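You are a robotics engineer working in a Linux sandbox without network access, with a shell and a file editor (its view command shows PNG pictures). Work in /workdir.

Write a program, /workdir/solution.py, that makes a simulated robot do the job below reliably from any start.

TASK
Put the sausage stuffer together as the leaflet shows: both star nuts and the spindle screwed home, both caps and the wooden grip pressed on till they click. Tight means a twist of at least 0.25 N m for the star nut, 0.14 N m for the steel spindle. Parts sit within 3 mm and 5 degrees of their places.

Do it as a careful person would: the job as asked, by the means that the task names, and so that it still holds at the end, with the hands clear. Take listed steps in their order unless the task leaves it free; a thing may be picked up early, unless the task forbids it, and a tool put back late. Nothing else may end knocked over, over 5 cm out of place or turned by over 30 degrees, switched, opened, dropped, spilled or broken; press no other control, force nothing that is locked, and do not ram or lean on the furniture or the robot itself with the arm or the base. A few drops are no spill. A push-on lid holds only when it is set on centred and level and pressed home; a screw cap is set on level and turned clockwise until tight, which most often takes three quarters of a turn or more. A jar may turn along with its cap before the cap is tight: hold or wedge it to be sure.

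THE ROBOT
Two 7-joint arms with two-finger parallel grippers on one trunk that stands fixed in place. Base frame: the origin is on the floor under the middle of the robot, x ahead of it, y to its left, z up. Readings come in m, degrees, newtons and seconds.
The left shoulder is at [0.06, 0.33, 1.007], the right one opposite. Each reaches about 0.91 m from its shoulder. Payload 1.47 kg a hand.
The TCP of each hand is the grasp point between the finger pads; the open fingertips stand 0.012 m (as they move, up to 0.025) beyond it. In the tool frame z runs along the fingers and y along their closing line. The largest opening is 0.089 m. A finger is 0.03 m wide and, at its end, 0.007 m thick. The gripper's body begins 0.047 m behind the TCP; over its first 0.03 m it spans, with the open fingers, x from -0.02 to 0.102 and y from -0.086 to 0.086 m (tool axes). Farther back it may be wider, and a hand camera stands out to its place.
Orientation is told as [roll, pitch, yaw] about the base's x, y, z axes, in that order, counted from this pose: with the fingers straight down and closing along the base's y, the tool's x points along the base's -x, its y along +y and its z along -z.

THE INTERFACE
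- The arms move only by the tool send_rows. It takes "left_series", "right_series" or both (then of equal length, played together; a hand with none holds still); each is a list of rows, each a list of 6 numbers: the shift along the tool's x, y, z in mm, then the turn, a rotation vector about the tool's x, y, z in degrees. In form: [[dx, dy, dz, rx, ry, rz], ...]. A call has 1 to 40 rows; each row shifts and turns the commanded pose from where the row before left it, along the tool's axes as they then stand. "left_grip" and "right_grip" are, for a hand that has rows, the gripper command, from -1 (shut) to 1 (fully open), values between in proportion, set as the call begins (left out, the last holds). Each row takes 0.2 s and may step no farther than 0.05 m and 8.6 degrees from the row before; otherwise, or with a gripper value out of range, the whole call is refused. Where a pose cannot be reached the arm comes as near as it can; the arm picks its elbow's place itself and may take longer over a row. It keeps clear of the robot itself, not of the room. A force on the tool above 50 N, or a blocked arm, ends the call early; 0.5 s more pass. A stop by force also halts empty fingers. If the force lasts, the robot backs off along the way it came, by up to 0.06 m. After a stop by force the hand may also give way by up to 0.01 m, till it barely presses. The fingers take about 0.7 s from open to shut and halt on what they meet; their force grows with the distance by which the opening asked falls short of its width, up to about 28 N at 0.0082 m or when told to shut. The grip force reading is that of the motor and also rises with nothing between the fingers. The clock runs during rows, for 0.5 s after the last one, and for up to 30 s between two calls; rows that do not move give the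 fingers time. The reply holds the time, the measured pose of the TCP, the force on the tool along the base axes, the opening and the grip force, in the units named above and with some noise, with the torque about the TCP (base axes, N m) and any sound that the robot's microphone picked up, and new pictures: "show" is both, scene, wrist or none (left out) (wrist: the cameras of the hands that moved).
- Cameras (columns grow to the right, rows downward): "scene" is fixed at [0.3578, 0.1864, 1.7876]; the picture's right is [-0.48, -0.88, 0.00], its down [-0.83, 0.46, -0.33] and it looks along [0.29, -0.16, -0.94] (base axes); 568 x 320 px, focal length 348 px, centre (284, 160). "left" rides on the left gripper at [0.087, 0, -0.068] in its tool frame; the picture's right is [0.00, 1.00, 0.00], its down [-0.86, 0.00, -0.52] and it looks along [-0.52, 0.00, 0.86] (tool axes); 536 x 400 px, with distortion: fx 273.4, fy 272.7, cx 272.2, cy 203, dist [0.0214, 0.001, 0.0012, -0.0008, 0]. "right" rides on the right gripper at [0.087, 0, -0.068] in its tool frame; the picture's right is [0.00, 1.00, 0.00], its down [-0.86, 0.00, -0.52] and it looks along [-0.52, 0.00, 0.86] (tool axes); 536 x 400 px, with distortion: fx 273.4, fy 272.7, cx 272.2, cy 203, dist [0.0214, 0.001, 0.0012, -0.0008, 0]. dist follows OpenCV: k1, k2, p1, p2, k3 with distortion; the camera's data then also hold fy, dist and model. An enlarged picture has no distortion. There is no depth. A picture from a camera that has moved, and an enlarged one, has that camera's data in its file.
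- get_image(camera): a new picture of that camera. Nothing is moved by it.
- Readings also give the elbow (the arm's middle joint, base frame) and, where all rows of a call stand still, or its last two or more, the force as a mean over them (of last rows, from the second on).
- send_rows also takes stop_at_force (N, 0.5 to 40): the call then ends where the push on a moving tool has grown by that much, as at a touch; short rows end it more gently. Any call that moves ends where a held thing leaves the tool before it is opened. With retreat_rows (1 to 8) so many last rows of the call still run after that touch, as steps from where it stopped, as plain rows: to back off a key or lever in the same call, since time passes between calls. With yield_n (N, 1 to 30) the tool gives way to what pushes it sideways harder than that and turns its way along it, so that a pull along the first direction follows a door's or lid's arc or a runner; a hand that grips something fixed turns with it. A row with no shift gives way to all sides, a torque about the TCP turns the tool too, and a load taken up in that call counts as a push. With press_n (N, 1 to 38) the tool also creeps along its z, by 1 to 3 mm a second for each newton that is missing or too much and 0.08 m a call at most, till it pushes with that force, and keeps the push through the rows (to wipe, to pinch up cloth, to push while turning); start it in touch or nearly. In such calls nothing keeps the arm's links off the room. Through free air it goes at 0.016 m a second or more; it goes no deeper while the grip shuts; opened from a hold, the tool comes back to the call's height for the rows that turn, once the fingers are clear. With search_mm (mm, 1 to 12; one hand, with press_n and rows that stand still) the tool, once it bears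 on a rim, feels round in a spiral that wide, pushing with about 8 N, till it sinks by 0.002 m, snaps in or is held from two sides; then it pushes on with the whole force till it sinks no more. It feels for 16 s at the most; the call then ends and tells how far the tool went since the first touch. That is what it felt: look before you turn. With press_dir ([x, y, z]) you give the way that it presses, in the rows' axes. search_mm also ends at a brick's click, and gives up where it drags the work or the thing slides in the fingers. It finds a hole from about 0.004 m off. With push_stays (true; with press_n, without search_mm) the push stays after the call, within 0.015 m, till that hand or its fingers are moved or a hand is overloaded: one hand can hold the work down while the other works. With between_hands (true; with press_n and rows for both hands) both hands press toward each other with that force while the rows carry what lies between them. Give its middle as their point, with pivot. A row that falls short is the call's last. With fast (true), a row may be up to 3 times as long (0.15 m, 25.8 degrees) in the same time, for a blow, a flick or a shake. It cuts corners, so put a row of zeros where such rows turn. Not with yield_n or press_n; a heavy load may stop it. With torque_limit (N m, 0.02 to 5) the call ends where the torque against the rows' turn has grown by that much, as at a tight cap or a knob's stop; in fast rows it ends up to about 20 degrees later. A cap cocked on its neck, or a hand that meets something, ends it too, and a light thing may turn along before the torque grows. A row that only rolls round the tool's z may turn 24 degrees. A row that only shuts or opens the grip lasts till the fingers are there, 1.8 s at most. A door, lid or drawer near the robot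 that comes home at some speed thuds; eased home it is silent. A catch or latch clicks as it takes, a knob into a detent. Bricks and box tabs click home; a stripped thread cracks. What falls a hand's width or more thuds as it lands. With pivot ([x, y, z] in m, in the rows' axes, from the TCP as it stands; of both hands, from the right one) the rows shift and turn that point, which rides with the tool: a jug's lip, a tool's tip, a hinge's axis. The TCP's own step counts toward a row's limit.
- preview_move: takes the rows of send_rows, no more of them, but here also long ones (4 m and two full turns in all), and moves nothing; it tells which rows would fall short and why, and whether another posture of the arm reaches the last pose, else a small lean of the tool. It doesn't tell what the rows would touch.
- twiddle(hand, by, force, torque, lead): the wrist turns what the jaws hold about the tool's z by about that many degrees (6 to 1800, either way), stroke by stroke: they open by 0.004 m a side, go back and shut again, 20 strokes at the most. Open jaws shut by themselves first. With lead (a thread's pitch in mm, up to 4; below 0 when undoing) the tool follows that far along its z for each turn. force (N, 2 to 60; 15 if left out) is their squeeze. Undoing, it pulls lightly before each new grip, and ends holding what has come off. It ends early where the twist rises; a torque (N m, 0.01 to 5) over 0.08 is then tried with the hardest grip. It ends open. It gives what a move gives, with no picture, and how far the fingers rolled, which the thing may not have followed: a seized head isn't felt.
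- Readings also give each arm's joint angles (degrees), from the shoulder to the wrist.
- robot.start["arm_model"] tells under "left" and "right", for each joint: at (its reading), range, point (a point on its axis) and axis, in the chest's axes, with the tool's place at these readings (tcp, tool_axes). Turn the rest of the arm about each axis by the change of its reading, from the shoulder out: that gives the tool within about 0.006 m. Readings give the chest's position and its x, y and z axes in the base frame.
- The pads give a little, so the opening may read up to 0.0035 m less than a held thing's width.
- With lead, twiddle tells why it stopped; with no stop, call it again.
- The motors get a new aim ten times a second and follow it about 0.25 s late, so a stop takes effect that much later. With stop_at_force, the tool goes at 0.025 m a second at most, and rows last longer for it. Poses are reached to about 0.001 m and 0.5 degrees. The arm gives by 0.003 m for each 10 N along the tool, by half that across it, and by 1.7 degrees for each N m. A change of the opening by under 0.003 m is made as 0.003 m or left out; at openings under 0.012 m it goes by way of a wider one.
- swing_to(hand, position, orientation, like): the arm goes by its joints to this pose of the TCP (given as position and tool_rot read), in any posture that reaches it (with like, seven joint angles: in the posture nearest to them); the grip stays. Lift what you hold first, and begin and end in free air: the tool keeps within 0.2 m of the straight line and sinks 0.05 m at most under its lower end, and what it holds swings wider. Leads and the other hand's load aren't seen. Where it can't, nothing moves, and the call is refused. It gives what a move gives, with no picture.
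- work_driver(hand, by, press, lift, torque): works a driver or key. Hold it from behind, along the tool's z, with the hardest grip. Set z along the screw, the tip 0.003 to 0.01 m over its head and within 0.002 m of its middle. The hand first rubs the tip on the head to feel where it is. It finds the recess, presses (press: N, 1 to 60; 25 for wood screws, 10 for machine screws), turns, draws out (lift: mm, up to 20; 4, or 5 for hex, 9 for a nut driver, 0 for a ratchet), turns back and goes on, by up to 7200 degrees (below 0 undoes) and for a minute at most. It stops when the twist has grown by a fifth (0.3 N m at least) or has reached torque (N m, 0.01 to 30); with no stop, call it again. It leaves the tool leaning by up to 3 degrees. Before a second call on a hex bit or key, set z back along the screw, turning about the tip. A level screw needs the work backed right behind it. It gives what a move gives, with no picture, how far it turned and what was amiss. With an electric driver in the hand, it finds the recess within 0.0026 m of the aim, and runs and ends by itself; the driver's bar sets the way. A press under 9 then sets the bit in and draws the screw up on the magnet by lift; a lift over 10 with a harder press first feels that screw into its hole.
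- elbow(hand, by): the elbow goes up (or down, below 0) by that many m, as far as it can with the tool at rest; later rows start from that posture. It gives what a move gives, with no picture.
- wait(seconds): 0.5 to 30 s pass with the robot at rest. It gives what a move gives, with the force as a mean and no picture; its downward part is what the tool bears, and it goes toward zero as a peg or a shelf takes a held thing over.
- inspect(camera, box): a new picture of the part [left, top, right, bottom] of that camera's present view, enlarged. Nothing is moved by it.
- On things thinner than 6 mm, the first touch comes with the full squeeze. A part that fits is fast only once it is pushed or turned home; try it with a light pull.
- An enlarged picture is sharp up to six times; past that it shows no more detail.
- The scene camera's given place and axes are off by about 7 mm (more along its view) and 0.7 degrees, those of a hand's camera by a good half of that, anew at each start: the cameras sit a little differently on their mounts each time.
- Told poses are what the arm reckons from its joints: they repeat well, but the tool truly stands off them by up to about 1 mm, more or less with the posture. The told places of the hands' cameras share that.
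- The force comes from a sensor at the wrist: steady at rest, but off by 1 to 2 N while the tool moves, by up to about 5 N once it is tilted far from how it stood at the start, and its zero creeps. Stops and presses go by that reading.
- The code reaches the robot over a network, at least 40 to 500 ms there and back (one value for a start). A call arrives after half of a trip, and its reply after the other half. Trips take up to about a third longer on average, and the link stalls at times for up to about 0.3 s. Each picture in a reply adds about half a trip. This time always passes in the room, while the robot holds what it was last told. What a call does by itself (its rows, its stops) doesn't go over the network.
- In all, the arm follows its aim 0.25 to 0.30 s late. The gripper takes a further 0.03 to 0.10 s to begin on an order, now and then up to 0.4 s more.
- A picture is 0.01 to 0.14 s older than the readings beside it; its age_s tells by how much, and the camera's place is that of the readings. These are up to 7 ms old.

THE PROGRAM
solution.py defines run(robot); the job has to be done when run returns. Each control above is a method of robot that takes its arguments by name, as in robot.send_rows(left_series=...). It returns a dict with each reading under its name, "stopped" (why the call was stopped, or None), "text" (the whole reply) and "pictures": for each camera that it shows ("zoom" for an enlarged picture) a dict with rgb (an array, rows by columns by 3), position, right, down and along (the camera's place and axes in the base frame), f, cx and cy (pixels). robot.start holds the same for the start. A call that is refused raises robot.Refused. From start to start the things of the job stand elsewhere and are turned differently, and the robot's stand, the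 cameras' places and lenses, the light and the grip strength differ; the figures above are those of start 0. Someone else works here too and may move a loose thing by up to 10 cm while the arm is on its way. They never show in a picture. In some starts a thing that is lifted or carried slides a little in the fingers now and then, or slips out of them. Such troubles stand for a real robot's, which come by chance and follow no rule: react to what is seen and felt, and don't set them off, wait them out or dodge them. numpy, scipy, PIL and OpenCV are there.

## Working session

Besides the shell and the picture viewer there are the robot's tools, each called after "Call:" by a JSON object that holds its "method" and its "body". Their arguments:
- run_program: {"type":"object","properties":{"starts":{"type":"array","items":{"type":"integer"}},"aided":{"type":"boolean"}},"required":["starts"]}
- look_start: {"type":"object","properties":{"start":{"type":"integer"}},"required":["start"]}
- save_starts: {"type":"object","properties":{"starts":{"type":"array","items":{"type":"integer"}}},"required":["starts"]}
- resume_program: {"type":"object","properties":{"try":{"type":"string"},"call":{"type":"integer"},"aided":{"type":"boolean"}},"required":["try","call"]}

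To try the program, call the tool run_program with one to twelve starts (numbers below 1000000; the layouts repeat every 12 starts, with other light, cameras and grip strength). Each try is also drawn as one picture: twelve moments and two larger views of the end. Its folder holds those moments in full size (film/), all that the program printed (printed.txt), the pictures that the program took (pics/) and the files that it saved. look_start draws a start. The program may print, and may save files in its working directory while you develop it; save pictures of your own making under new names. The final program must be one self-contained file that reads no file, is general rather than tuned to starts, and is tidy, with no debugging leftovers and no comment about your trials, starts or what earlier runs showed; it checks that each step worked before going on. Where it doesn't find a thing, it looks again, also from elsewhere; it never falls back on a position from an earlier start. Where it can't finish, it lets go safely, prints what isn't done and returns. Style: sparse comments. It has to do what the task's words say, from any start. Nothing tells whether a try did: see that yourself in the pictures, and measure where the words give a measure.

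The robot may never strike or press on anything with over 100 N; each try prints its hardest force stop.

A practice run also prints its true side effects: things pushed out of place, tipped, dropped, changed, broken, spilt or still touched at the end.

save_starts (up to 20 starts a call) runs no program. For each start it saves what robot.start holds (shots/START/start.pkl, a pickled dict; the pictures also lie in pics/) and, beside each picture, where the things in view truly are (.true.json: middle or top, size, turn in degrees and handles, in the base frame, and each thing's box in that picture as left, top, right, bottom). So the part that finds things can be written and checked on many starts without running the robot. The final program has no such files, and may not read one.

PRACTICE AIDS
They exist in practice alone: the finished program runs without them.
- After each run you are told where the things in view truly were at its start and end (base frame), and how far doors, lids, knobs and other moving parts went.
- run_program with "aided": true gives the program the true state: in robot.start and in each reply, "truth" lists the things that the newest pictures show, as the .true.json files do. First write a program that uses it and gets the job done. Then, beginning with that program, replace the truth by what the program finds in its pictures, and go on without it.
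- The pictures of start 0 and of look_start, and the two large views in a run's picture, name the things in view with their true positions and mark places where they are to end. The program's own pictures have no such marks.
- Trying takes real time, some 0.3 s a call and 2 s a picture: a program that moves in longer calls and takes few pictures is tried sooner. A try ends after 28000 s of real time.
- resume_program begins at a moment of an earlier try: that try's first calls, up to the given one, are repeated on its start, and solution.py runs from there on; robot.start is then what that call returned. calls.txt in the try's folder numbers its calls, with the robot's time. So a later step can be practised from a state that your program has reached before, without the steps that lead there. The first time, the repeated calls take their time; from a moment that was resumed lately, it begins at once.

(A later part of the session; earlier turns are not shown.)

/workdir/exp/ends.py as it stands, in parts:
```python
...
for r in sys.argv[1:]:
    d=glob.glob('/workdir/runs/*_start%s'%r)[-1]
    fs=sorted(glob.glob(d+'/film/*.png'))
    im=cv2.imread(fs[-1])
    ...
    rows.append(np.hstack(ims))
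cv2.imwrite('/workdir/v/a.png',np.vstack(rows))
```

Call:
{"method": "run_program", "body": {"starts": [258,259,260,261,262,263]}}

```text
start 258: the program ran to its end; ended at 1809 s after 838 calls; force stops 0; side effects: none; picture: runs/048_start258/film.png
truly, at the start (base frame, m): stuffer base middle [0.659, 0.096, 0.805], turned 9.0 degrees; filled canister middle [0.682, 0.399, 0.778], turned -88.0 degrees; white nozzle middle [0.713, 0.511, 0.74], turned 138.0 degrees; white piston middle [0.553, 0.277, 0.746], turned 71.0 degrees; green crossbar middle [0.655, -0.145, 0.744], turned -90.0 degrees; spacer tube middle [0.73, -0.105, 0.793], turned -90.0 degrees; spacer tube middle [0.73, -0.175, 0.793], turned -90.0 degrees; black handwheel middle [0.582, 0.496, 0.741], turned -88.0 degrees; star nut middle [0.828, -0.058, 0.73], turned 142.0 degrees; star nut middle [0.535, -0.128, 0.73], turned -151.0 degrees; yellow vent cap middle [0.804, -0.31, 0.733], turned -88.0 degrees; steel spindle middle [0.551, -0.307, 0.738], turned 135.0 degrees; red wheel cap middle [0.695, -0.158, 0.737], turned 97.0 degrees; wooden grip middle [0.754, -0.251, 0.748], turned 103.0 degrees; press parts board middle [0.66, -0.185, 0.739], turned -90.0 degrees
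truly, at the end (base frame, m): stuffer base middle [0.659, 0.096, 0.805], turned 9.0 degrees; filled canister middle [0.657, 0.107, 0.786], turned 9.0 degrees; white nozzle middle [0.673, 0.004, 0.763], turned 9.0 degrees; white piston middle [0.659, 0.096, 0.824], turned 9.0 degrees; green crossbar middle [0.659, 0.096, 0.882], turned 10.0 degrees; spacer tube middle [0.58, 0.083, 0.801], turned -73.0 degrees; black handwheel middle [0.66, 0.096, 0.925], turned 172.0 degrees; star nut middle [0.58, 0.083, 0.89], turned 148.0 degrees; star nut middle [0.738, 0.109, 0.89], turned -166.0 degrees; yellow vent cap middle [0.686, 0.1, 0.833], turned -134.0 degrees; steel spindle middle [0.659, 0.096, 0.878], turned 174.0 degrees; red wheel cap middle [0.659, 0.096, 0.933], turned -179.0 degrees; wooden grip middle [0.62, 0.101, 0.944], turned 64.0 degrees
The stuffer is put together.

start 259: the program ran to its end; ended at 1925 s after 964 calls; force stops 0; side effects: none; picture: runs/048_start259/film.png
truly, at the start (base frame, m): stuffer base middle [0.738, 0.11, 0.805], turned -105.0 degrees; filled canister middle [0.692, 0.411, 0.778], turned -88.0 degrees; white nozzle middle [0.766, 0.508, 0.738], turned 68.0 degrees; white piston middle [0.563, 0.294, 0.746], turned -167.0 degrees; green crossbar middle [0.652, -0.132, 0.744], turned 86.0 degrees; spacer tube middle [0.73, -0.105, 0.793], turned -90.0 degrees; spacer tube middle [0.73, -0.175, 0.793], turned -90.0 degrees; black handwheel middle [0.592, 0.509, 0.741], turned -88.0 degrees; star nut middle [0.729, -0.051, 0.738], turned 84.0 degrees; star nut middle [0.546, -0.102, 0.738], turned -55.0 degrees; yellow vent cap middle [0.693, -0.262, 0.741], turned -19.0 degrees; steel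 spindle middle [0.632, -0.293, 0.741], turned -94.0 degrees; red wheel cap middle [0.527, -0.042, 0.731], turned -89.0 degrees; wooden grip middle [0.561, -0.29, 0.748], turned -106.0 degrees; press parts board middle [0.66, -0.185, 0.739], turned -90.0 degrees
truly, at the end (base frame, m): stuffer base middle [0.738, 0.11, 0.805], turned -105.0 degrees; filled canister middle [0.748, 0.107, 0.786], turned -105.0 degrees; white nozzle middle [0.647, 0.135, 0.763], turned -105.0 degrees; white piston middle [0.737, 0.11, 0.824], turned -105.0 degrees; green crossbar middle [0.738, 0.11, 0.882], turned 75.0 degrees; spacer tube middle [0.717, 0.034, 0.801], turned -99.0 degrees; spacer tube middle [0.759, 0.188, 0.801], turned -30.0 degrees; black handwheel middle [0.738, 0.11, 0.925], turned 163.0 degrees; star nut middle [0.717, 0.033, 0.89], turned 41.0 degrees; star nut middle [0.759, 0.187, 0.89], turned -77.0 degrees; yellow vent cap middle [0.73, 0.084, 0.833], turned 162.0 degrees; steel spindle middle [0.738, 0.11, 0.878], turned 163.0 degrees; red wheel cap middle [0.738, 0.11, 0.933], turned 147.0 degrees; wooden grip middle [0.7, 0.121, 0.944], turned -122.0 degrees
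The stuffer is put together.

start 260: the program ran to its end; ended at 1973 s after 905 calls; force stops 0; side effects: none; picture: runs/048_start260/film.png
truly, at the start (base frame, m): stuffer base middle [0.688, 0.111, 0.805], turned -90.0 degrees; filled canister middle [0.697, 0.405, 0.778], turned -90.0 degrees; white nozzle middle [0.8, 0.451, 0.733], turned -173.0 degrees; white piston middle [0.553, 0.37, 0.746], turned 164.0 degrees; green crossbar middle [0.655, -0.145, 0.744], turned -90.0 degrees; spacer tube middle [0.73, -0.105, 0.793], turned -90.0 degrees; spacer tube middle [0.73, -0.175, 0.793], turned -90.0 degrees; black handwheel middle [0.6, 0.505, 0.741], turned -90.0 degrees; star nut middle [0.532, -0.074, 0.73], turned -72.0 degrees; star nut middle [0.591, -0.186, 0.738], turned -146.0 degrees; yellow vent cap middle [0.738, -0.299, 0.741], turned 66.0 degrees; steel spindle middle [0.664, -0.298, 0.741], turned 48.0 degrees; red wheel cap middle [0.548, -0.242, 0.737], turned 10.0 degrees; wooden grip middle [0.808, -0.238, 0.74], turned -10.0 degrees; press parts board middle [0.66, -0.185, 0.739], turned -90.0 degrees
truly, at the end (base frame, m): stuffer base middle [0.688, 0.111, 0.805], turned -90.0 degrees; filled canister middle [0.701, 0.111, 0.786], turned -89.0 degrees; white nozzle middle [0.596, 0.109, 0.763], turned -89.0 degrees; white piston middle [0.689, 0.111, 0.824], turned -89.0 degrees; green crossbar middle [0.688, 0.11, 0.882], turned -90.0 degrees; spacer tube middle [0.688, 0.031, 0.801], turned -83.0 degrees; spacer tube middle [0.689, 0.19, 0.801], turned -159.0 degrees; black handwheel middle [0.689, 0.11, 0.925], turned 162.0 degrees; star nut middle [0.689, 0.031, 0.89], turned -110.0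 degrees; star nut middle [0.688, 0.191, 0.89], turned -87.0 degrees; yellow vent cap middle [0.69, 0.084, 0.833], turned -28.0 degrees; steel spindle middle [0.688, 0.11, 0.878], turned 162.0 degrees; red wheel cap middle [0.688, 0.11, 0.933], turned 65.0 degrees; wooden grip middle [0.651, 0.122, 0.944], turned 26.0 degrees
The stuffer is put together.

start 261: the program ran to its end; ended at 2104 s after 948 calls; force stops 0; side effects: none; picture: runs/048_start261/film.png
truly, at the start (base frame, m): stuffer base middle [0.715, 0.11, 0.805], turned -90.0 degrees; filled canister middle [0.696, 0.408, 0.778], turned -88.0 degrees; white nozzle middle [0.715, 0.514, 0.745], turned -88.0 degrees; white piston middle [0.571, 0.259, 0.746], turned 68.0 degrees; green crossbar middle [0.817, -0.018, 0.736], turned -88.0 degrees; spacer tube middle [0.731, -0.107, 0.793], turned -89.0 degrees; spacer tube middle [0.732, -0.177, 0.793], turned -89.0 degrees; black handwheel middle [0.595, 0.505, 0.741], turned -88.0 degrees; star nut middle [0.553, -0.025, 0.73], turned 67.0 degrees; star nut middle [0.563, -0.124, 0.738], turned 5.0 degrees; yellow vent cap middle [0.631, -0.3, 0.741], turned -61.0 degrees; steel spindle middle [0.717, -0.253, 0.741], turned 120.0 degrees; red wheel cap middle [0.671, -0.147, 0.737], turned 81.0 degrees; wooden grip middle [0.815, -0.308, 0.74], turned -3.0 degrees
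truly, at the end (base frame, m): stuffer base middle [0.716, 0.11, 0.805], turned -90.0 degrees; filled canister middle [0.727, 0.11, 0.786], turned -90.0 degrees; white nozzle middle [0.623, 0.11, 0.763], turned -90.0 degrees; white piston middle [0.716, 0.11, 0.824], turned -89.0 degrees; green crossbar middle [0.716, 0.11, 0.882], turned -90.0 degrees; spacer tube middle [0.715, 0.03, 0.801], turned -110.0 degrees; spacer tube middle [0.715, 0.19, 0.801], turned -151.0 degrees; black handwheel middle [0.716, 0.11, 0.925], turned 149.0 degrees; star nut middle [0.715, 0.19, 0.89], turned 155.0 degrees; star nut middle [0.716, 0.03, 0.89], turned -43.0 degrees; yellow vent cap middle [0.716, 0.083, 0.833], turned -15.0 degrees; steel spindle middle [0.716, 0.11, 0.878], turned 57.0 degrees; red wheel cap middle [0.716, 0.11, 0.933], turned 141.0 degrees; wooden grip middle [0.682, 0.13, 0.944], turned -46.0 degrees
The stuffer is put together.

start 262: the program ran to its end; ended at 1788 s after 918 calls; force stops 0; side effects: none; picture: runs/048_start262/film.png
truly, at the start (base frame, m): stuffer base middle [0.687, 0.103, 0.805], turned -88.0 degrees; filled canister middle [0.687, 0.402, 0.778], turned -91.0 degrees; white nozzle middle [0.713, 0.506, 0.745], turned -91.0 degrees; white piston middle [0.617, 0.282, 0.746], turned 159.0 degrees; green crossbar middle [0.655, -0.145, 0.744], turned -90.0 degrees; spacer tube middle [0.73, -0.105, 0.793], turned -90.0 degrees; spacer tube middle [0.73, -0.175, 0.793], turned -90.0 degrees; black handwheel middle [0.593, 0.504, 0.741], turned -91.0 degrees; star nut middle [0.585, -0.12, 0.738], turned 168.0 degrees; star nut middle [0.709, -0.048, 0.738], turned -176.0 degrees; yellow vent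 cap middle [0.692, -0.242, 0.741], turned 149.0 degrees; steel spindle middle [0.555, -0.294, 0.738], turned 117.0 degrees; red wheel cap middle [0.547, -0.049, 0.737], turned -32.0 degrees; wooden grip middle [0.761, -0.26, 0.748], turned 133.0 degrees; press parts board middle [0.66, -0.185, 0.739], turned -90.0 degrees; canister board middle [0.65, 0.403, 0.728], turned -91.0 degrees
truly, at the end (base frame, m): stuffer base middle [0.687, 0.103, 0.805], turned -88.0 degrees; filled canister middle [0.7, 0.104, 0.786], turned -88.0 degrees; white nozzle middle [0.595, 0.101, 0.763], turned -88.0 degrees; white piston middle [0.687, 0.103, 0.824], turned -88.0 degrees; green crossbar middle [0.687, 0.103, 0.882], turned -89.0 degrees; spacer tube middle [0.685, 0.183, 0.801], turned -125.0 degrees; spacer tube middle [0.689, 0.022, 0.801], turned -154.0 degrees; black handwheel middle [0.687, 0.103, 0.925], turned 148.0 degrees; star nut middle [0.685, 0.183, 0.89], turned 159.0 degrees; star nut middle [0.689, 0.023, 0.89], turned 155.0 degrees; yellow vent cap middle [0.688, 0.076, 0.833], turned -60.0 degrees; red wheel cap middle [0.687, 0.103, 0.933], turned -10.0 degrees; wooden grip middle [0.654, 0.124, 0.944], turned -178.0 degrees
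The stuffer is put together.

start 263: the program ran to its end; ended at 1563 s after 814 calls; force stops 0; side effects: none; picture: runs/048_start263/film.png
truly, at the start (base frame, m): stuffer base middle [0.476, 0.501, 0.805], turned 62.0 degrees; filled canister middle [0.277, 0.708, 0.778], turned -45.0 degrees; white nozzle middle [0.216, 0.811, 0.74], turned -158.0 degrees; white piston middle [0.273, 0.544, 0.746], turned 88.0 degrees; green crossbar middle [0.658, 0.297, 0.744], turned 133.0 degrees; spacer tube middle [0.661, 0.371, 0.793], turned -45.0 degrees; spacer tube middle [0.711, 0.322, 0.793], turned -45.0 degrees; black handwheel middle [0.151, 0.641, 0.741], turned 63.0 degrees; star nut middle [0.692, 0.468, 0.73], turned 106.0 degrees; star nut middle [0.547, 0.232, 0.738], turned 148.0 degrees; yellow vent cap middle [0.645, 0.14, 0.741], turned 42.0 degrees; steel spindle middle [0.748, 0.173, 0.741], turned 16.0 degrees; red wheel cap middle [0.605, 0.252, 0.737], turned 126.0 degrees; wooden grip middle [0.665, 0.174, 0.748], turned -43.0 degrees; canister board middle [0.251, 0.682, 0.728], turned -45.0 degrees; press parts board middle [0.668, 0.265, 0.739], turned -45.0 degrees
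truly, at the end (base frame, m): stuffer base middle [0.476, 0.501, 0.805], turned 62.0 degrees; filled canister middle [0.466, 0.506, 0.786], turned 62.0 degrees; white nozzle middle [0.558, 0.457, 0.763], turned 62.0 degrees; white piston middle [0.476, 0.5, 0.824], turned 62.0 degrees; green crossbar middle [0.477, 0.501, 0.882], turned -118.0 degrees; black handwheel middle [0.477, 0.5, 0.925], turned 47.0 degrees; star nut middle [0.438, 0.43, 0.89], turned 105.0 degrees; star nut middle [0.514, 0.571, 0.89], turned 163.0 degrees; yellow vent cap middle [0.488, 0.524, 0.833], turned -147.0 degrees; steel spindle middle [0.477, 0.501, 0.878], turned 137.0 degrees; red wheel cap middle [0.477, 0.501, 0.933], turned 154.0 degrees; wooden grip middle [0.504, 0.529, 0.944], turned 19.0 degrees
The stuffer is put together.
```

```bash
cd /workdir; cat > exp/ends2.py <<'EOF'
import sys,glob,cv2,numpy as np,os
ims=[]
for r in sys.argv[1:]:
    d=glob.glob('/workdir/runs/*_start%s'%r)[-1]
    im=cv2.imread(sorted(glob.glob(d+'/film/*.png'))[-1])
    b,g,rr=[im[...,i].astype(float) for i in range(3)]
    s=cv2.GaussianBlur(rr-1.6*g,(0,0),2)
    y,x=np.unravel_index(s.argmax(),s.shape)
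    h=int(im.shape[1]*0.11)
    p=cv2.copyMakeBorder(im,h,h,h,h,cv2.BORDER_CONSTANT)
    c=cv2.resize(p[y:y+2*h,x:x+2*h],(380,380),interpolation=cv2.INTER_CUBIC)
    cv2.putText(c,r,(4,20),0,.7,(0,255,255),2); ims.append(c)
cv2.imwrite('/workdir/v/a.png',np.vstack([np.hstack(ims[i:i+4]) for i in range(0,len(ims),4)]))
EOF
python3 exp/ends2.py $(seq 252 263); cmp solution.py runs/048_start263/solution.py && cmp solution.py runs/047_start252/solution.py && echo same; grep -n -E "open\(|pickle|imwrite|imread|truth|np\.load|np\.save|print\(|^import|^from" solution.py
```

```text
same
2:from collections import namedtuple
3:from contextlib import suppress
4:from functools import lru_cache, partial
5:from itertools import product
7:import cv2
8:import numpy as np
9:from scipy.spatial.transform import Rotation
1984:                print(f"Looking again: {trouble}")
2000:    print("Not fitted: " + ", ".join(part.name for part in left) if left else "The stuffer is put together.")
```

View /workdir/v/a.png

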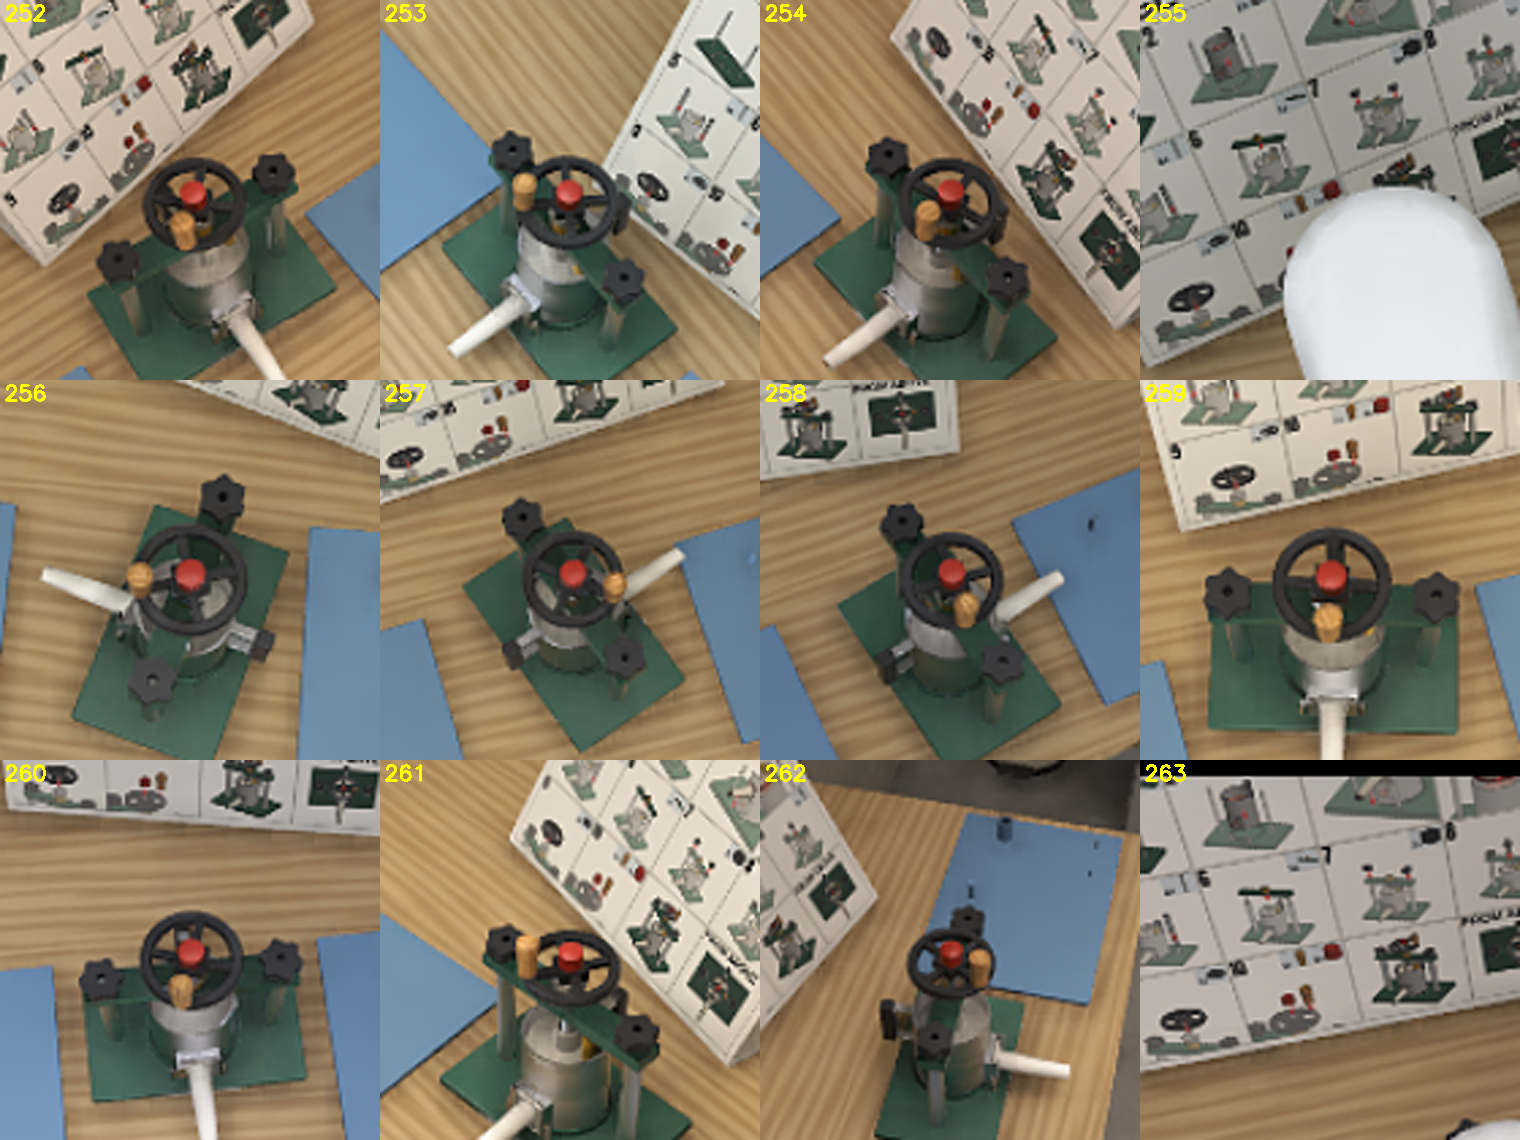

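```bash
cd /workdir && sed -n 1,26p solution.py; grep -n '"""' solution.py | cut -c1-170; sed -n 465,516p solution.py
```

```text
"""Assembles the sausage stuffer: finds each part with the hand cameras, plans a grip for it and fits it."""
from collections import namedtuple
from contextlib import suppress
from functools import lru_cache, partial
from itertools import product

import cv2
import numpy as np
from scipy.spatial.transform import Rotation

MM = 0.001
X, Y, Z = np.eye(3)


class Trouble(Exception):
    """A step did not work out; the part, if given, is not where it was thought to be."""

    def __init__(self, text, part=None):
        super().__init__(text)
        self.part = part


def first(items):
    return items[0]


1:"""Assembles the sausage stuffer: finds each part with the hand cameras, plans a grip for it and fits it."""
16:    """A step did not work out; the part, if given, is not where it was thought to be."""
136:    """An outline in mm, counter-clockwise. Edge rows hold a point, its tangent and both faces' normals."""
235:    """Solids as they look. The shape rests on them too, unless it has a core that bears it."""
274:    """Straight edges alone, for fitting to a silhouette."""
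340:    """How far, in mm, the fingers have moved forward from fully open."""
354:    """The boxes (box, axis, low and high) that the hand takes up at all openings between two widths in mm."""
377:    """Tool poses, in a part's frame, that pinch it at a point (mm): by closing line, skew, lean, depth and side offset.
379:    Fingers that come down askew turn the part square to their pads as they shut."""
399:    """Shallow grips for a part that lies awkwardly, tipped by so many quarter turns. A station is height, width, skews."""
409:    """A part: how it looks and can lie (tilts in degrees), where it is gripped, and its seats on its host.
412:    found propped up on a board, and after an upset also tumbled over."""
438:        """A few points on the highest face of the part that lies under a spot, or nearest to that."""
446:        """Notes that the part sits on its seat, turned as at this pose and so much short of home."""
465:    """The parts in the leaflet's order."""
558:    """The gains that give the table's wood, the warmest large surface in the picture, its usual colour."""
565:    """A picture with its camera, and the (shape, pose) pairs that always stand in its way."""
585:        """How well the picture matches the colour at each point, from 0 to 1."""
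602:        """Points and tangents of the edges that this view shows of a group of (shape, pose) pairs."""
617:        """For each model edge point: its side direction, the picture edge's offset along it, and that edge's weight."""
638:        """For each offset: the summed strength of like-running picture edges near the shifted points."""
655:    """The score and motion of the offset at which a group's edges meet most picture edges."""
666:    """How firmly a fit is held to its first guess: the standard deviations along and about the given axes."""
672:    """Fits a rigid group of (shape, pose) pairs to the picture edges. Gives its edges' support and its first pose.
674:    Each view as a whole may be off by the share sway of its distance."""
721:    """Kinematics of one arm; joint angles in radians, all counted the right-handed way."""
741:        """The postures that the arm takes along a path; none if it would fall short."""
767:        """Whether a posture is much like the best one for its pose, or hardly more strained."""
773:        """Whether the shoulder works turned about, where it soon runs into its stops."""
777:        """For each pose: the least strain (infinite out of reach), its posture, and points along its forearm."""
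815:        """The pose, moved toward the shoulder as far as the reach demands."""
860:        """The torque on the tool about the upright axis through a point."""
872:        """Sends a path of poses as rows. Gives the reason for a stop, if there was one."""
900:        """Rises, and where a joint at its stop hinders that, turns the tool to relieve it."""
907:        """How far, up to so many degrees, the tool can be turned clockwise about the upright axis through a point."""
919:        """Goes by the joints to a pose high in free air and a posture, in stages if need be."""
943:        """Pixels, and pixels per metre, of those points that the camera has in its picture at this tool pose."""
951:        """The pose, drawn back along the fingers till the camera has a fair share of the points in its picture."""
956:        """An enlarged view of the points, taken at rest."""
967:        """The whole picture at twice the resolution, pieced together from four enlargements, and the tool's place."""
985:        """Finds how the camera sits on its mount from the outline of the open fingers."""
1018:    """What is known of the table: its boards, the parts on it, and a relief of all their heights."""
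1033:        """The shapes and poses of a part at this pose and of all that is fitted to it."""
1037:        """The shapes and poses of all but these parts and what is fitted to them."""
1051:        """The relief that a part can lie on; after an upset that includes the stuffer."""
1056:        """For each wanted cell of the table: how well the views agree that the colour is there at its height."""
1068:        """Poses at which the part's colour patch, seen from above, matches the views."""
1100:        """The pose, tipped and lowered till it lies on the bed."""
1111:        """Whether a loose part stands on its whole foot."""
1116:        """Refines a part's pose. What is fitted to it helps with that only while the two are still to be moved as one."""
1122:        """The support and the level shift with which a part and all that is fitted to it best meet the views."""
1129:        """Fits a part as it would come to lie, unless a free fit is clearly better. Gives support and pose."""
1141:        """Fits a part somewhere on the way into its seat. Gives support and pose."""
1150:        """Turns a nearly symmetric part so that its pins lie where the views show them."""
1160:        """How far the part's surface shows its colour, and the ground round it that of table, board or base."""
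1176:        """Fits a part near a pose. Gives a score, 0 if too poor and lower where a close look missed it, and the pose."""
1186:        """The best score and pose for a part among the cells that nothing known takes up."""
1224:        """Enters the standing leaflet as a ramp that rises behind the near edge of its white face."""
1241:        """Seeks all loose parts; a known one keeps its pose unless the views speak clearly against it."""
1272:    """Which side of a lying part is down, in degrees about its own axis."""
1277:    """Chooses grips and paths over the relief of all but the given parts."""
1289:        """How far the points have to rise to be well clear of the relief."""
1293:        """How far each tool pose has to rise for the hand to pass freely, and what it holds even if that slides."""
1300:        """A tool pose so far or more to one side of this one, where the hand can stay low and sees the focus."""
1312:        """What tool poses cost for their lean, for a camera that looks up from below, and for having failed before."""
1319:        """What each tool pose costs in strain, awkwardness and lack of room; it must leave reach for a lift and a roll."""
1340:        """Whether the open hand comes down round these points, and shuts, without meeting them."""
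1350:        """The cheapest way to bring a part from its pose to one of the targets, and there to turn it by a stroke."""
1374:        """The cheapest way to set the shut fingertips on a part's top."""
1381:        """A few level, empty places, each with the footprints that fit there: some handy for all arms, some for one."""
1398:        """For each of a few free places: poses, by side down and by heading, in which the part can be brought to lie."""
1410:        """A pose nearby in which the held part can be set down as it sits in the fingers."""
1421:        """A good stopover for a part; `onward` prices the rest of the way."""
1435:        """A path through the stations that rises over what is in the way, and stays low or else high where it may."""
1454:        """The length of a path, weighted by how far the held part would fall and whether it might miss the table."""
1464:        """Whether a posture will do instead of the best one: at ease, and with as much room to sink its forearm."""
1469:        """A path that the arm can follow to the goal, or to above it; if choosy, one that ends in a good posture."""
1497:    """The frame of the two blue boards, x away from the robot, or None if the views show too little of them."""
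1521:        """Parks the other arm, or with None both."""
1527:        """Goes to a pose over all that is in the way; if the posture has to change, by way of a swing high up."""
1546:        """Lifts the hand, with what it holds, clear of all that is under it."""
1552:        """Parks the arms, finds the boards and keeps the arms that reach them."""
1573:        """A tool pose from which the hand's camera looks down on the spot."""
1581:        """Views of the whole bench, from other vantages each time."""
1608:        """Brings the hand, or what it holds, to hover at a pose in a part's frame, and measures the part from two sides."""
1625:        """Takes a close look at a loose part."""
1632:        """Corrects the pose of a part, and of what it is fitted to; afresh, it also tries the other ways it could lie."""
1657:        """Corrects where the part sits between the fingers. The larger a change, the clearer it has to show."""
1683:        """Makes sure by sight that a fitted part is down on its seat, and notes how it is turned there."""
1698:        """Brings the hand just above a tool pose on a part."""
1748:        """After a mishap: sets down what is in the hand and lifts the hand clear."""
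1764:        """Moves a part that is to be pressed on to a level place, unless it stands on its whole foot."""
1770:        """Chooses a free seat for a part and the move there. The part may first be set down elsewhere or turned over."""
1797:        """Brings the held part just above the mouth of its seat, as the hand's camera sees both."""
1806:        """Works the held part about the line to a pose under a light push, so that it slips off any ledge."""
1812:        """Sinks the held part till it is at most `short` above a pose, poking about where it last made headway."""
1839:        """Pushes down, harder and harder and giving way to the sides, till a click is heard. Gives the last push."""
1850:        """Tries the gripped part with a light pull."""
1858:        """Gives the held part its first turn, so that it stays on its thread. Gives its pose then."""
1881:        """Presses on the top of a part with the shut fingertips. One that bears the full push is home already."""
1893:        """Turns on step by step till the twist, read at rest, reaches the torque twice."""
1903:        """Turns a part that sits on its thread clockwise, stroke by stroke, till it is down and tight."""
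1961:        """What has to be fitted again after work on this part: a cap heard to pop off, or a part gone from its seat."""
1973:        """Fits the parts in order, looking over the bench anew after each mishap. Gives those that are left."""
    """The parts in the leaflet's order."""
    def by_corners(z, width, **choices):
        return Grasps((0, 0, z), width, (6, 4),
                      **{"leans": range(45, 136, 15), "offsets": (7, 10, 12), "cost": 2.0, **choices})

    base = Part("base", BASE, "green", 1, key=(2, 2))
    across = [side * a + half for a in (25, 40, 55) for side in (-1, 1) for half in (0, 180)]
    canister = Part("canister", CANISTER, "pink", 1, (0,),
                    [Grasps((0, 0, 80), 85.2, (20, 13), across, range(0, 46, 5), (0,))],
                    base, spun(1, (0, 0, 16)), 18)
    nozzle = Part("nozzle", NOZZLE, "white", 4, (95.7, 0),
                  [Grasps((0, 0, z), 22.2 - z / 14, (9, 6), leans=range(30, 151, 15), cost=z / 30 - 1) for z in (30, 42)]
                  + [Grasps((0, 0, 1.5), 33.4, (9, 5), range(0, 360, 90), range(90, 166, 15), (0, 5, 9, 12), 7, cost=1.5)],
                  canister, spun(4, (0, -50.6, 28), axes=turn(X, 90)), 38, propped=(90,),
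                  stations=[(z, 22.2 - z / 14, 0, 20, 40) for z in (30, 55)])
    piston = Part("piston", PISTON, "white", 1, (0,), [Grasps((0, 0, 28), 28, (10, 7), leans=range(0, 51, 10))],
                  canister, spun(24, (0, 0, 70)), 30, key=(1, 90), bias=3.0)
    vent_cap = Part("vent cap", VENT_CAP, "yellow", 0, (0, 90),
                    [Grasps((0, 0, 16), 14, (10, 6), offsets=(0, 5, 8)), by_corners(20, 14)],
                    piston, spun(24, (27, 0, 14)), 9, clicks=True,
                    stations=[(13, 14, 0, 25), (23, 14, 0), (13, 26, 90, 100)])
    tubes = [Part("tube", TUBE, "steel", 0, (0, 90),
                  [Grasps((0, 0, 108), 18, (15, 7), leans=range(0, 61, 10), offsets=(0,)),
                   by_corners(70, 18, offsets=(0, 7, 10))],
                  base, spun(24, (-80, 0, 16), (80, 0, 16)), 153, stations=[(z, 18, 0, 20, 40) for z in (30, 65, 100)])
             for _ in range(2)]
    crossbar = Part("crossbar", CROSSBAR, "green", 2, (0,),
                    [Grasps((0, 0, 8), 30, (6,), (0, 180), range(0, 41, 10)),
                     Grasps((0, 0, 25), 26, (9, 6, 4), leans=range(0, 51, 10), cost=0.5)],
                    base, spun(2, (0, 0, 146), axes=turn(Z, 90)), 23, tumbled=(90, 180))
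    nuts = [Part("star nut", NUT, "black", 6, (0,),
                 [Grasps((0, 0, 14), 40, (10, 7), leans=range(0, 51, 10), room=4),
                  by_corners(12, 40, leans=range(45, 181, 15), offsets=(0, 10, 12))],
                 base, spun(24, (-80, 0, 160), (80, 0, 160)), 9, thread=Thread(7 * MM, 1.2 * MM, 0.25), first_turn=60,
                 tumbled=(90, 180), stations=[(9, 40, 0), (10, 20, 90, 110)]) for _ in range(2)]
    spindle = Part("spindle", SPINDLE, "steel", 4, (82.1,),
                   [Grasps((0, 0, 81.3), 32, (10, 6), room=8),
                    Grasps((0, 0, 52), 11.6, (8, 5), leans=range(60, 121, 15), offsets=(0, 7), room=6, cost=2.0)],
                   crossbar, spun(24, (0, 0, -42.8)), 75, thread=Thread(10 * MM, 1.75 * MM, 0.14), propped=(0,),
                   stations=[(81.3, 32, 0), (45, 11.6, 0, 20, 40)])
    wheel = Part("handwheel", WHEEL, "black", 1, (0,), [Grasps((39.4, 0, 20), 6, (6, 4), leans=range(0, 41, 10))],
                 spindle, spun(4, (0, 0, 87.8)), 22.2, key=(1, 4), tumbled=(171,))
    grip = Part("wooden grip", GRIP, "wood", 0, (0, 86), [Grasps((0, 0, 27), 20.9, (14, 8)), by_corners(27, 20.9)],
                wheel, spun(24, (39.4, 0, 12)), 14, clicks=True, stations=[(27, 20.9, 0, 25), (20, 40, 90, 100)])
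    red_cap = Part("red cap", RED_CAP, "red", 0, (0, 86),
                   [Grasps((0, 0, 9), 22, (7, 5), leans=range(0, 101, 10), offsets=(0, 6, 10)),
                    by_corners(8, 22, leans=(45, 120, 135, 150, 180))],
                   spindle, spun(24, (0, 0, 100.3)), 10, clicks=True, tumbled=(180,),
                   stations=[(3, 22, 0, 10), (8, 22, 0, 10), (13, 22, 0), (9, 18, 90, 105)])
    return [base, canister, nozzle, vent_cap, piston, *tubes, crossbar, *nuts, spindle, wheel, red_cap, grip]
```

View /workdir/runs/048_start263/film.png

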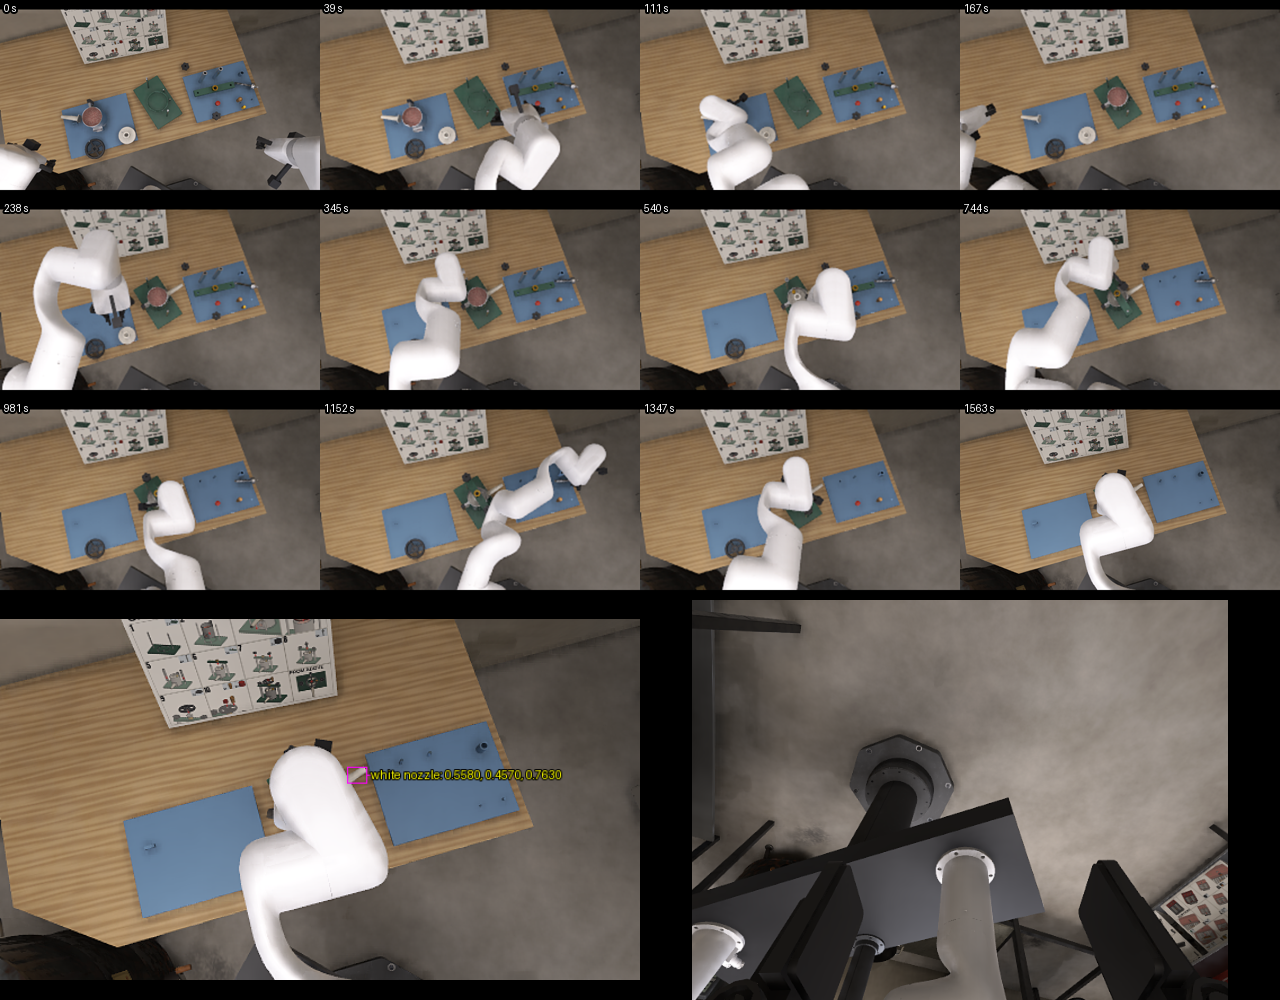

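View /workdir/runs/047_start255/film.png

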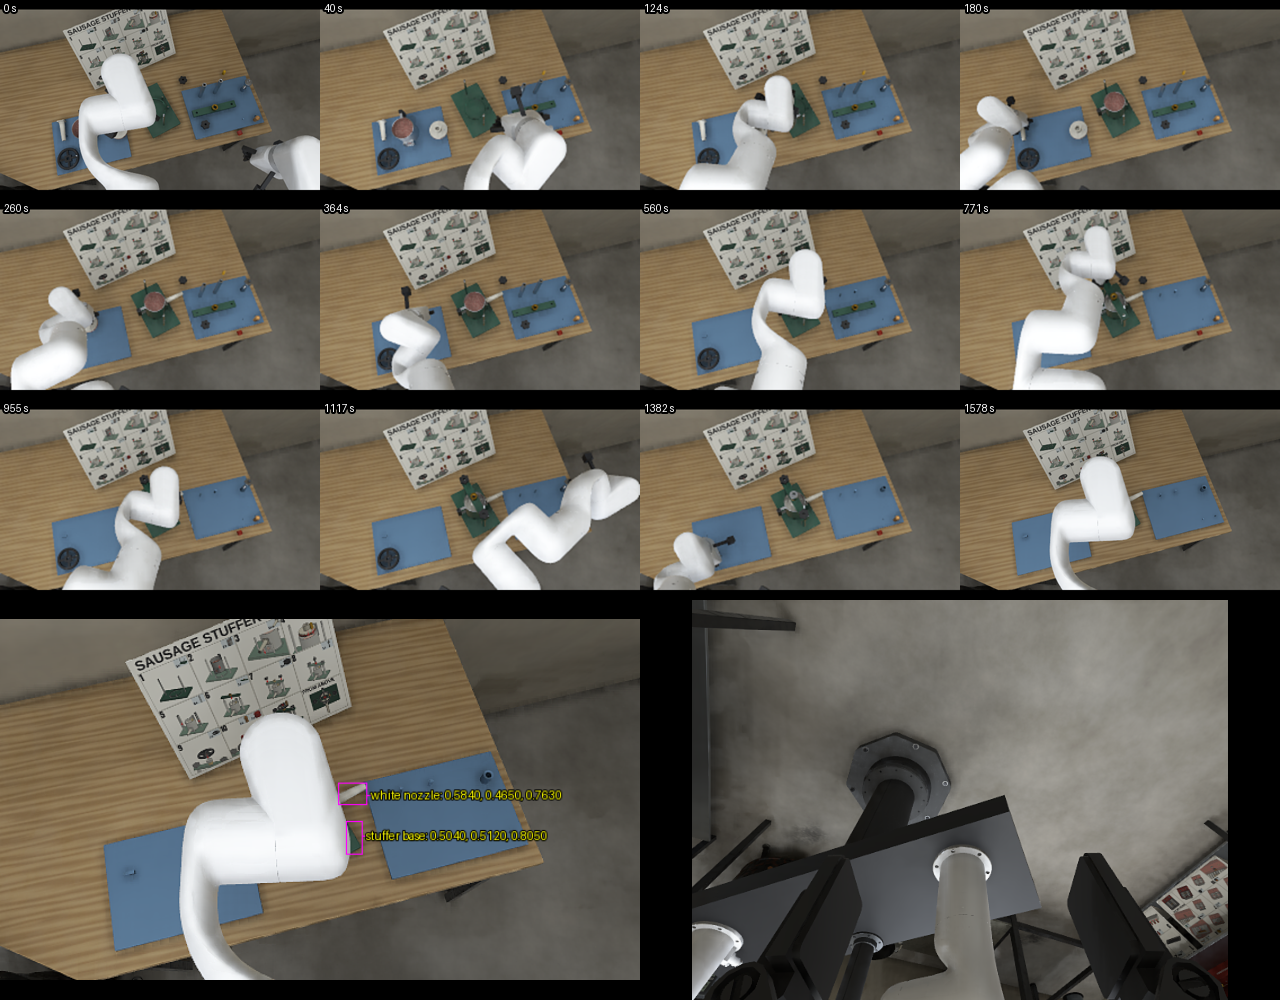

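```bash
cd /workdir && sed -n 1484,1582p solution.py; grep -n "rest\b\|\.home\|parking\|self.park" solution.py | head -20
```

```text
# ---------------------------------------------------------------- the job

HIGH = 1.10
FIRM = 28
ATTEMPTS = 6
# Offsets at which to feel for a seat: along the host's x and y, and round the seat at the part's rim, in mm.
WRIGGLE = None
POKES = [(0, 0, 0), (0, 0, 0), WRIGGLE, (0, 1, 0), (0, -1, 0), (1.2, 0, 1.5), (-1.2, 0, -1.5), (0.6, 2, 0), (-0.6, -2, 0),
         WRIGGLE]
WIDE_POKES = [(*reach * level(140 * k)[:2], (0, 2, -2)[k % 3]) for k, reach in enumerate(np.linspace(1.5, 3.2, 12))]


def find_bench(views):
    """The frame of the two blue boards, x away from the robot, or None if the views show too little of them."""
    places = raised(lattice(np.arange(-20, 220), np.arange(-220, 220)) * 0.005, BOARD_TOP)
    blue = np.any([(view.likeness("blue", places) > 0.3) & view.shows(places) for view in views], 0)
    blue = np.uint8(blue & (norm(places[:, :2]) > 0.4)).reshape(-1, 440)
    for operation, radius in ((cv2.MORPH_OPEN, 1), (cv2.MORPH_CLOSE, 5), (cv2.MORPH_OPEN, 5)):
        blue = cv2.morphologyEx(blue, operation, disc(radius))
    if blue.sum() < 500:
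        return None
    corners = raised(cv2.boxPoints(cv2.minAreaRect(np.float32(places[blue.ravel() > 0, :2]))), 0)
    side, middle = max(corners[1:3] - corners[:2], key=norm), corners.mean(0)
    return frame(Z, side * np.sign(np.cross(middle, side)[2]), middle) if 0.7 < norm(side) < 1.1 else None


class Job:
    def __init__(self, robot):
        self.robot, self.parts = robot, make_parts()
        self.arms = [Arm(robot, "right"), Arm(robot, "left")]
        self.bench = Bench(np.eye(4), self.parts)
        self.active = self.handled = None
        self.surveys, self.troubles = 0, (Trouble, ValueError, robot.Refused)

    # ------------------------------------------------------------ moving about

    def use(self, arm):
        """Parks the other arm, or with None both."""
        if self.active not in (None, arm):
            self.travel(self.active, self.active.rest)
        self.active = arm

    def travel(self, arm, goal):
        """Goes to a pose over all that is in the way; if the posture has to change, by way of a swing high up."""
        planner, goal = Planner(self.bench, arm.held), arm.drawn_in(goal)
        for swung in (False, True):
            if swung:
                height = HIGH + (arm.held.shape.radius if arm.held else 0)
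                arm.climb(height - arm.aim[2, 3])
                if arm.tool[2, 3] < height - 0.08:
                    break
                upward = arm.upward(goal, height - goal[2, 3])
                postures = arm.follow(arm.solve(goal)[1][0], upward) or arm.solve(upward[-1])[1]
                arm.swing(upward[-1], postures[-1])
            path = planner.route(arm, goal, not swung)
            if path:
                arm.glide(*path)
                if alike(arm.tool, path[-1], 6, 3):
                    return
        raise Trouble(f"the {arm.side} arm found no way")

    def rise(self, arm):
        """Lifts the hand, with what it holds, clear of all that is under it."""
        arm.climb(max(Planner(self.bench, arm.held).headroom(arm, arm.aim), 0), length=0.01)

    # ------------------------------------------------------------ looking

    def begin(self):
        """Parks the arms, finds the boards and keeps the arms that reach them."""
        for arm in self.arms:
            arm.climb(HIGH - arm.aim[2, 3])
        for arm in sorted(self.arms, key=lambda arm: -arm.tool[1, 3] * arm.shoulder[1]):
            self.travel(arm, arm.rest)
        picture = self.robot.get_image(camera="scene")["pictures"]["scene"]
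        views = [View(picture, camera_of(picture))]
        for arm, bearing in product(self.arms, (-25, 10, 45)):
            if find_bench(views) is None:
                self.use(arm)
                spot = arm.shoulder * [1, 1, 0] + 0.58 * level(bearing * np.sign(arm.shoulder[1])) + TABLE * Z
                self.travel(arm, self.vantage(arm, spot, 0))
                views.append(arm.view_of(*arm.panorama()))
        origin = find_bench(views)
        if origin is None:
            raise Trouble("the boards were not found")
        self.bench = Bench(origin, self.parts)
        distances = [norm((arm.shoulder - origin[:3, 3])[:2]) for arm in self.arms]
        self.arms = [arm for arm, distance in zip(self.arms, distances) if distance <= max(0.8, min(distances))]

    def vantage(self, arm, spot, roll, height=0.43):
        """A tool pose from which the hand's camera looks down on the spot."""
        ways = lattice(np.arange(0, 360, 20), [1, 10, 20, 30, 40], [0, 180])
        looks = level(ways[:, 0]) * np.tan(np.radians(ways[:, 1:2])) - Z
        poses = [frame(look, level(heading(self.bench.origin[:3, 0]) + roll + flip), spot - height * look) @ inv(MOUNT)
                 for look, flip in zip(looks, ways[:, 2])]
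        return poses[np.argmin(arm.solve(np.array(poses))[0] + (ways[:, 1] / 20) ** 2)]

    def panoramas(self):
        """Views of the whole bench, from other vantages each time."""
        self.surveys += 1
438:        """A few points on the highest face of the part that lies under a spot, or nearest to that."""
834:        self.rest = frame(-Z, level(20 * sign - 90), self.shoulder + 0.34 * level(20 * sign) + 0.1 * Z)
956:        """An enlarged view of the points, taken at rest."""
1009:def nearest(views, T, count=4):
1071:            rest = turn(Y, tilt)
1072:            rest[2, 3] = -apply(rest, part.shape.cloud)[:, 2].min()
1073:            skin = part.shape.skin[(part.shape.colours == part.colour) & (part.shape.skin[:, 1] @ rest[2, :3] > 0.3)]
1074:            top = apply(rest, skin[~part.shape.hides(skin[:, 0] + MM * skin[:, 1], 10 * rest[2, :3]), 0])
1094:                                  pose(self.origin[:3, :3], spot) @ turn(Z, yaw) @ shift(-middle * [1, 1, 0]) @ rest))
1190:        trials = [(*scan([(part.shape, T)], offsets, nearest(views, T, 2)), T) for T in self.guesses(part, views, ~taken)]
1196:                results.append(self.rated(part, T, nearest(views, T), screens, least))
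1248:        known = {part: self.rated(part, part.place, nearest(views, part.place), self.others(part))[0]
1400:        rest, tipped = turn(Y, tilt) @ turn(Z, -facet * round(roll_of(T) / facet)), lying and T[2, 2] < -0.7
1403:        points = apply(rest, part.shape.cloud)
1405:        poses = np.array([turn(Z, yaw) @ shift(-foot) @ rest for yaw in range(0, 360, 30)])
1409:    def parking(self, arm):
1421:        """A good stopover for a part; `onward` prices the rest of the way."""
1523:            self.travel(self.active, self.active.rest)
1556:            self.travel(arm, arm.rest)
1752:            self.set_down(arm, Planner(self.bench, arm.held).parking(arm))
```

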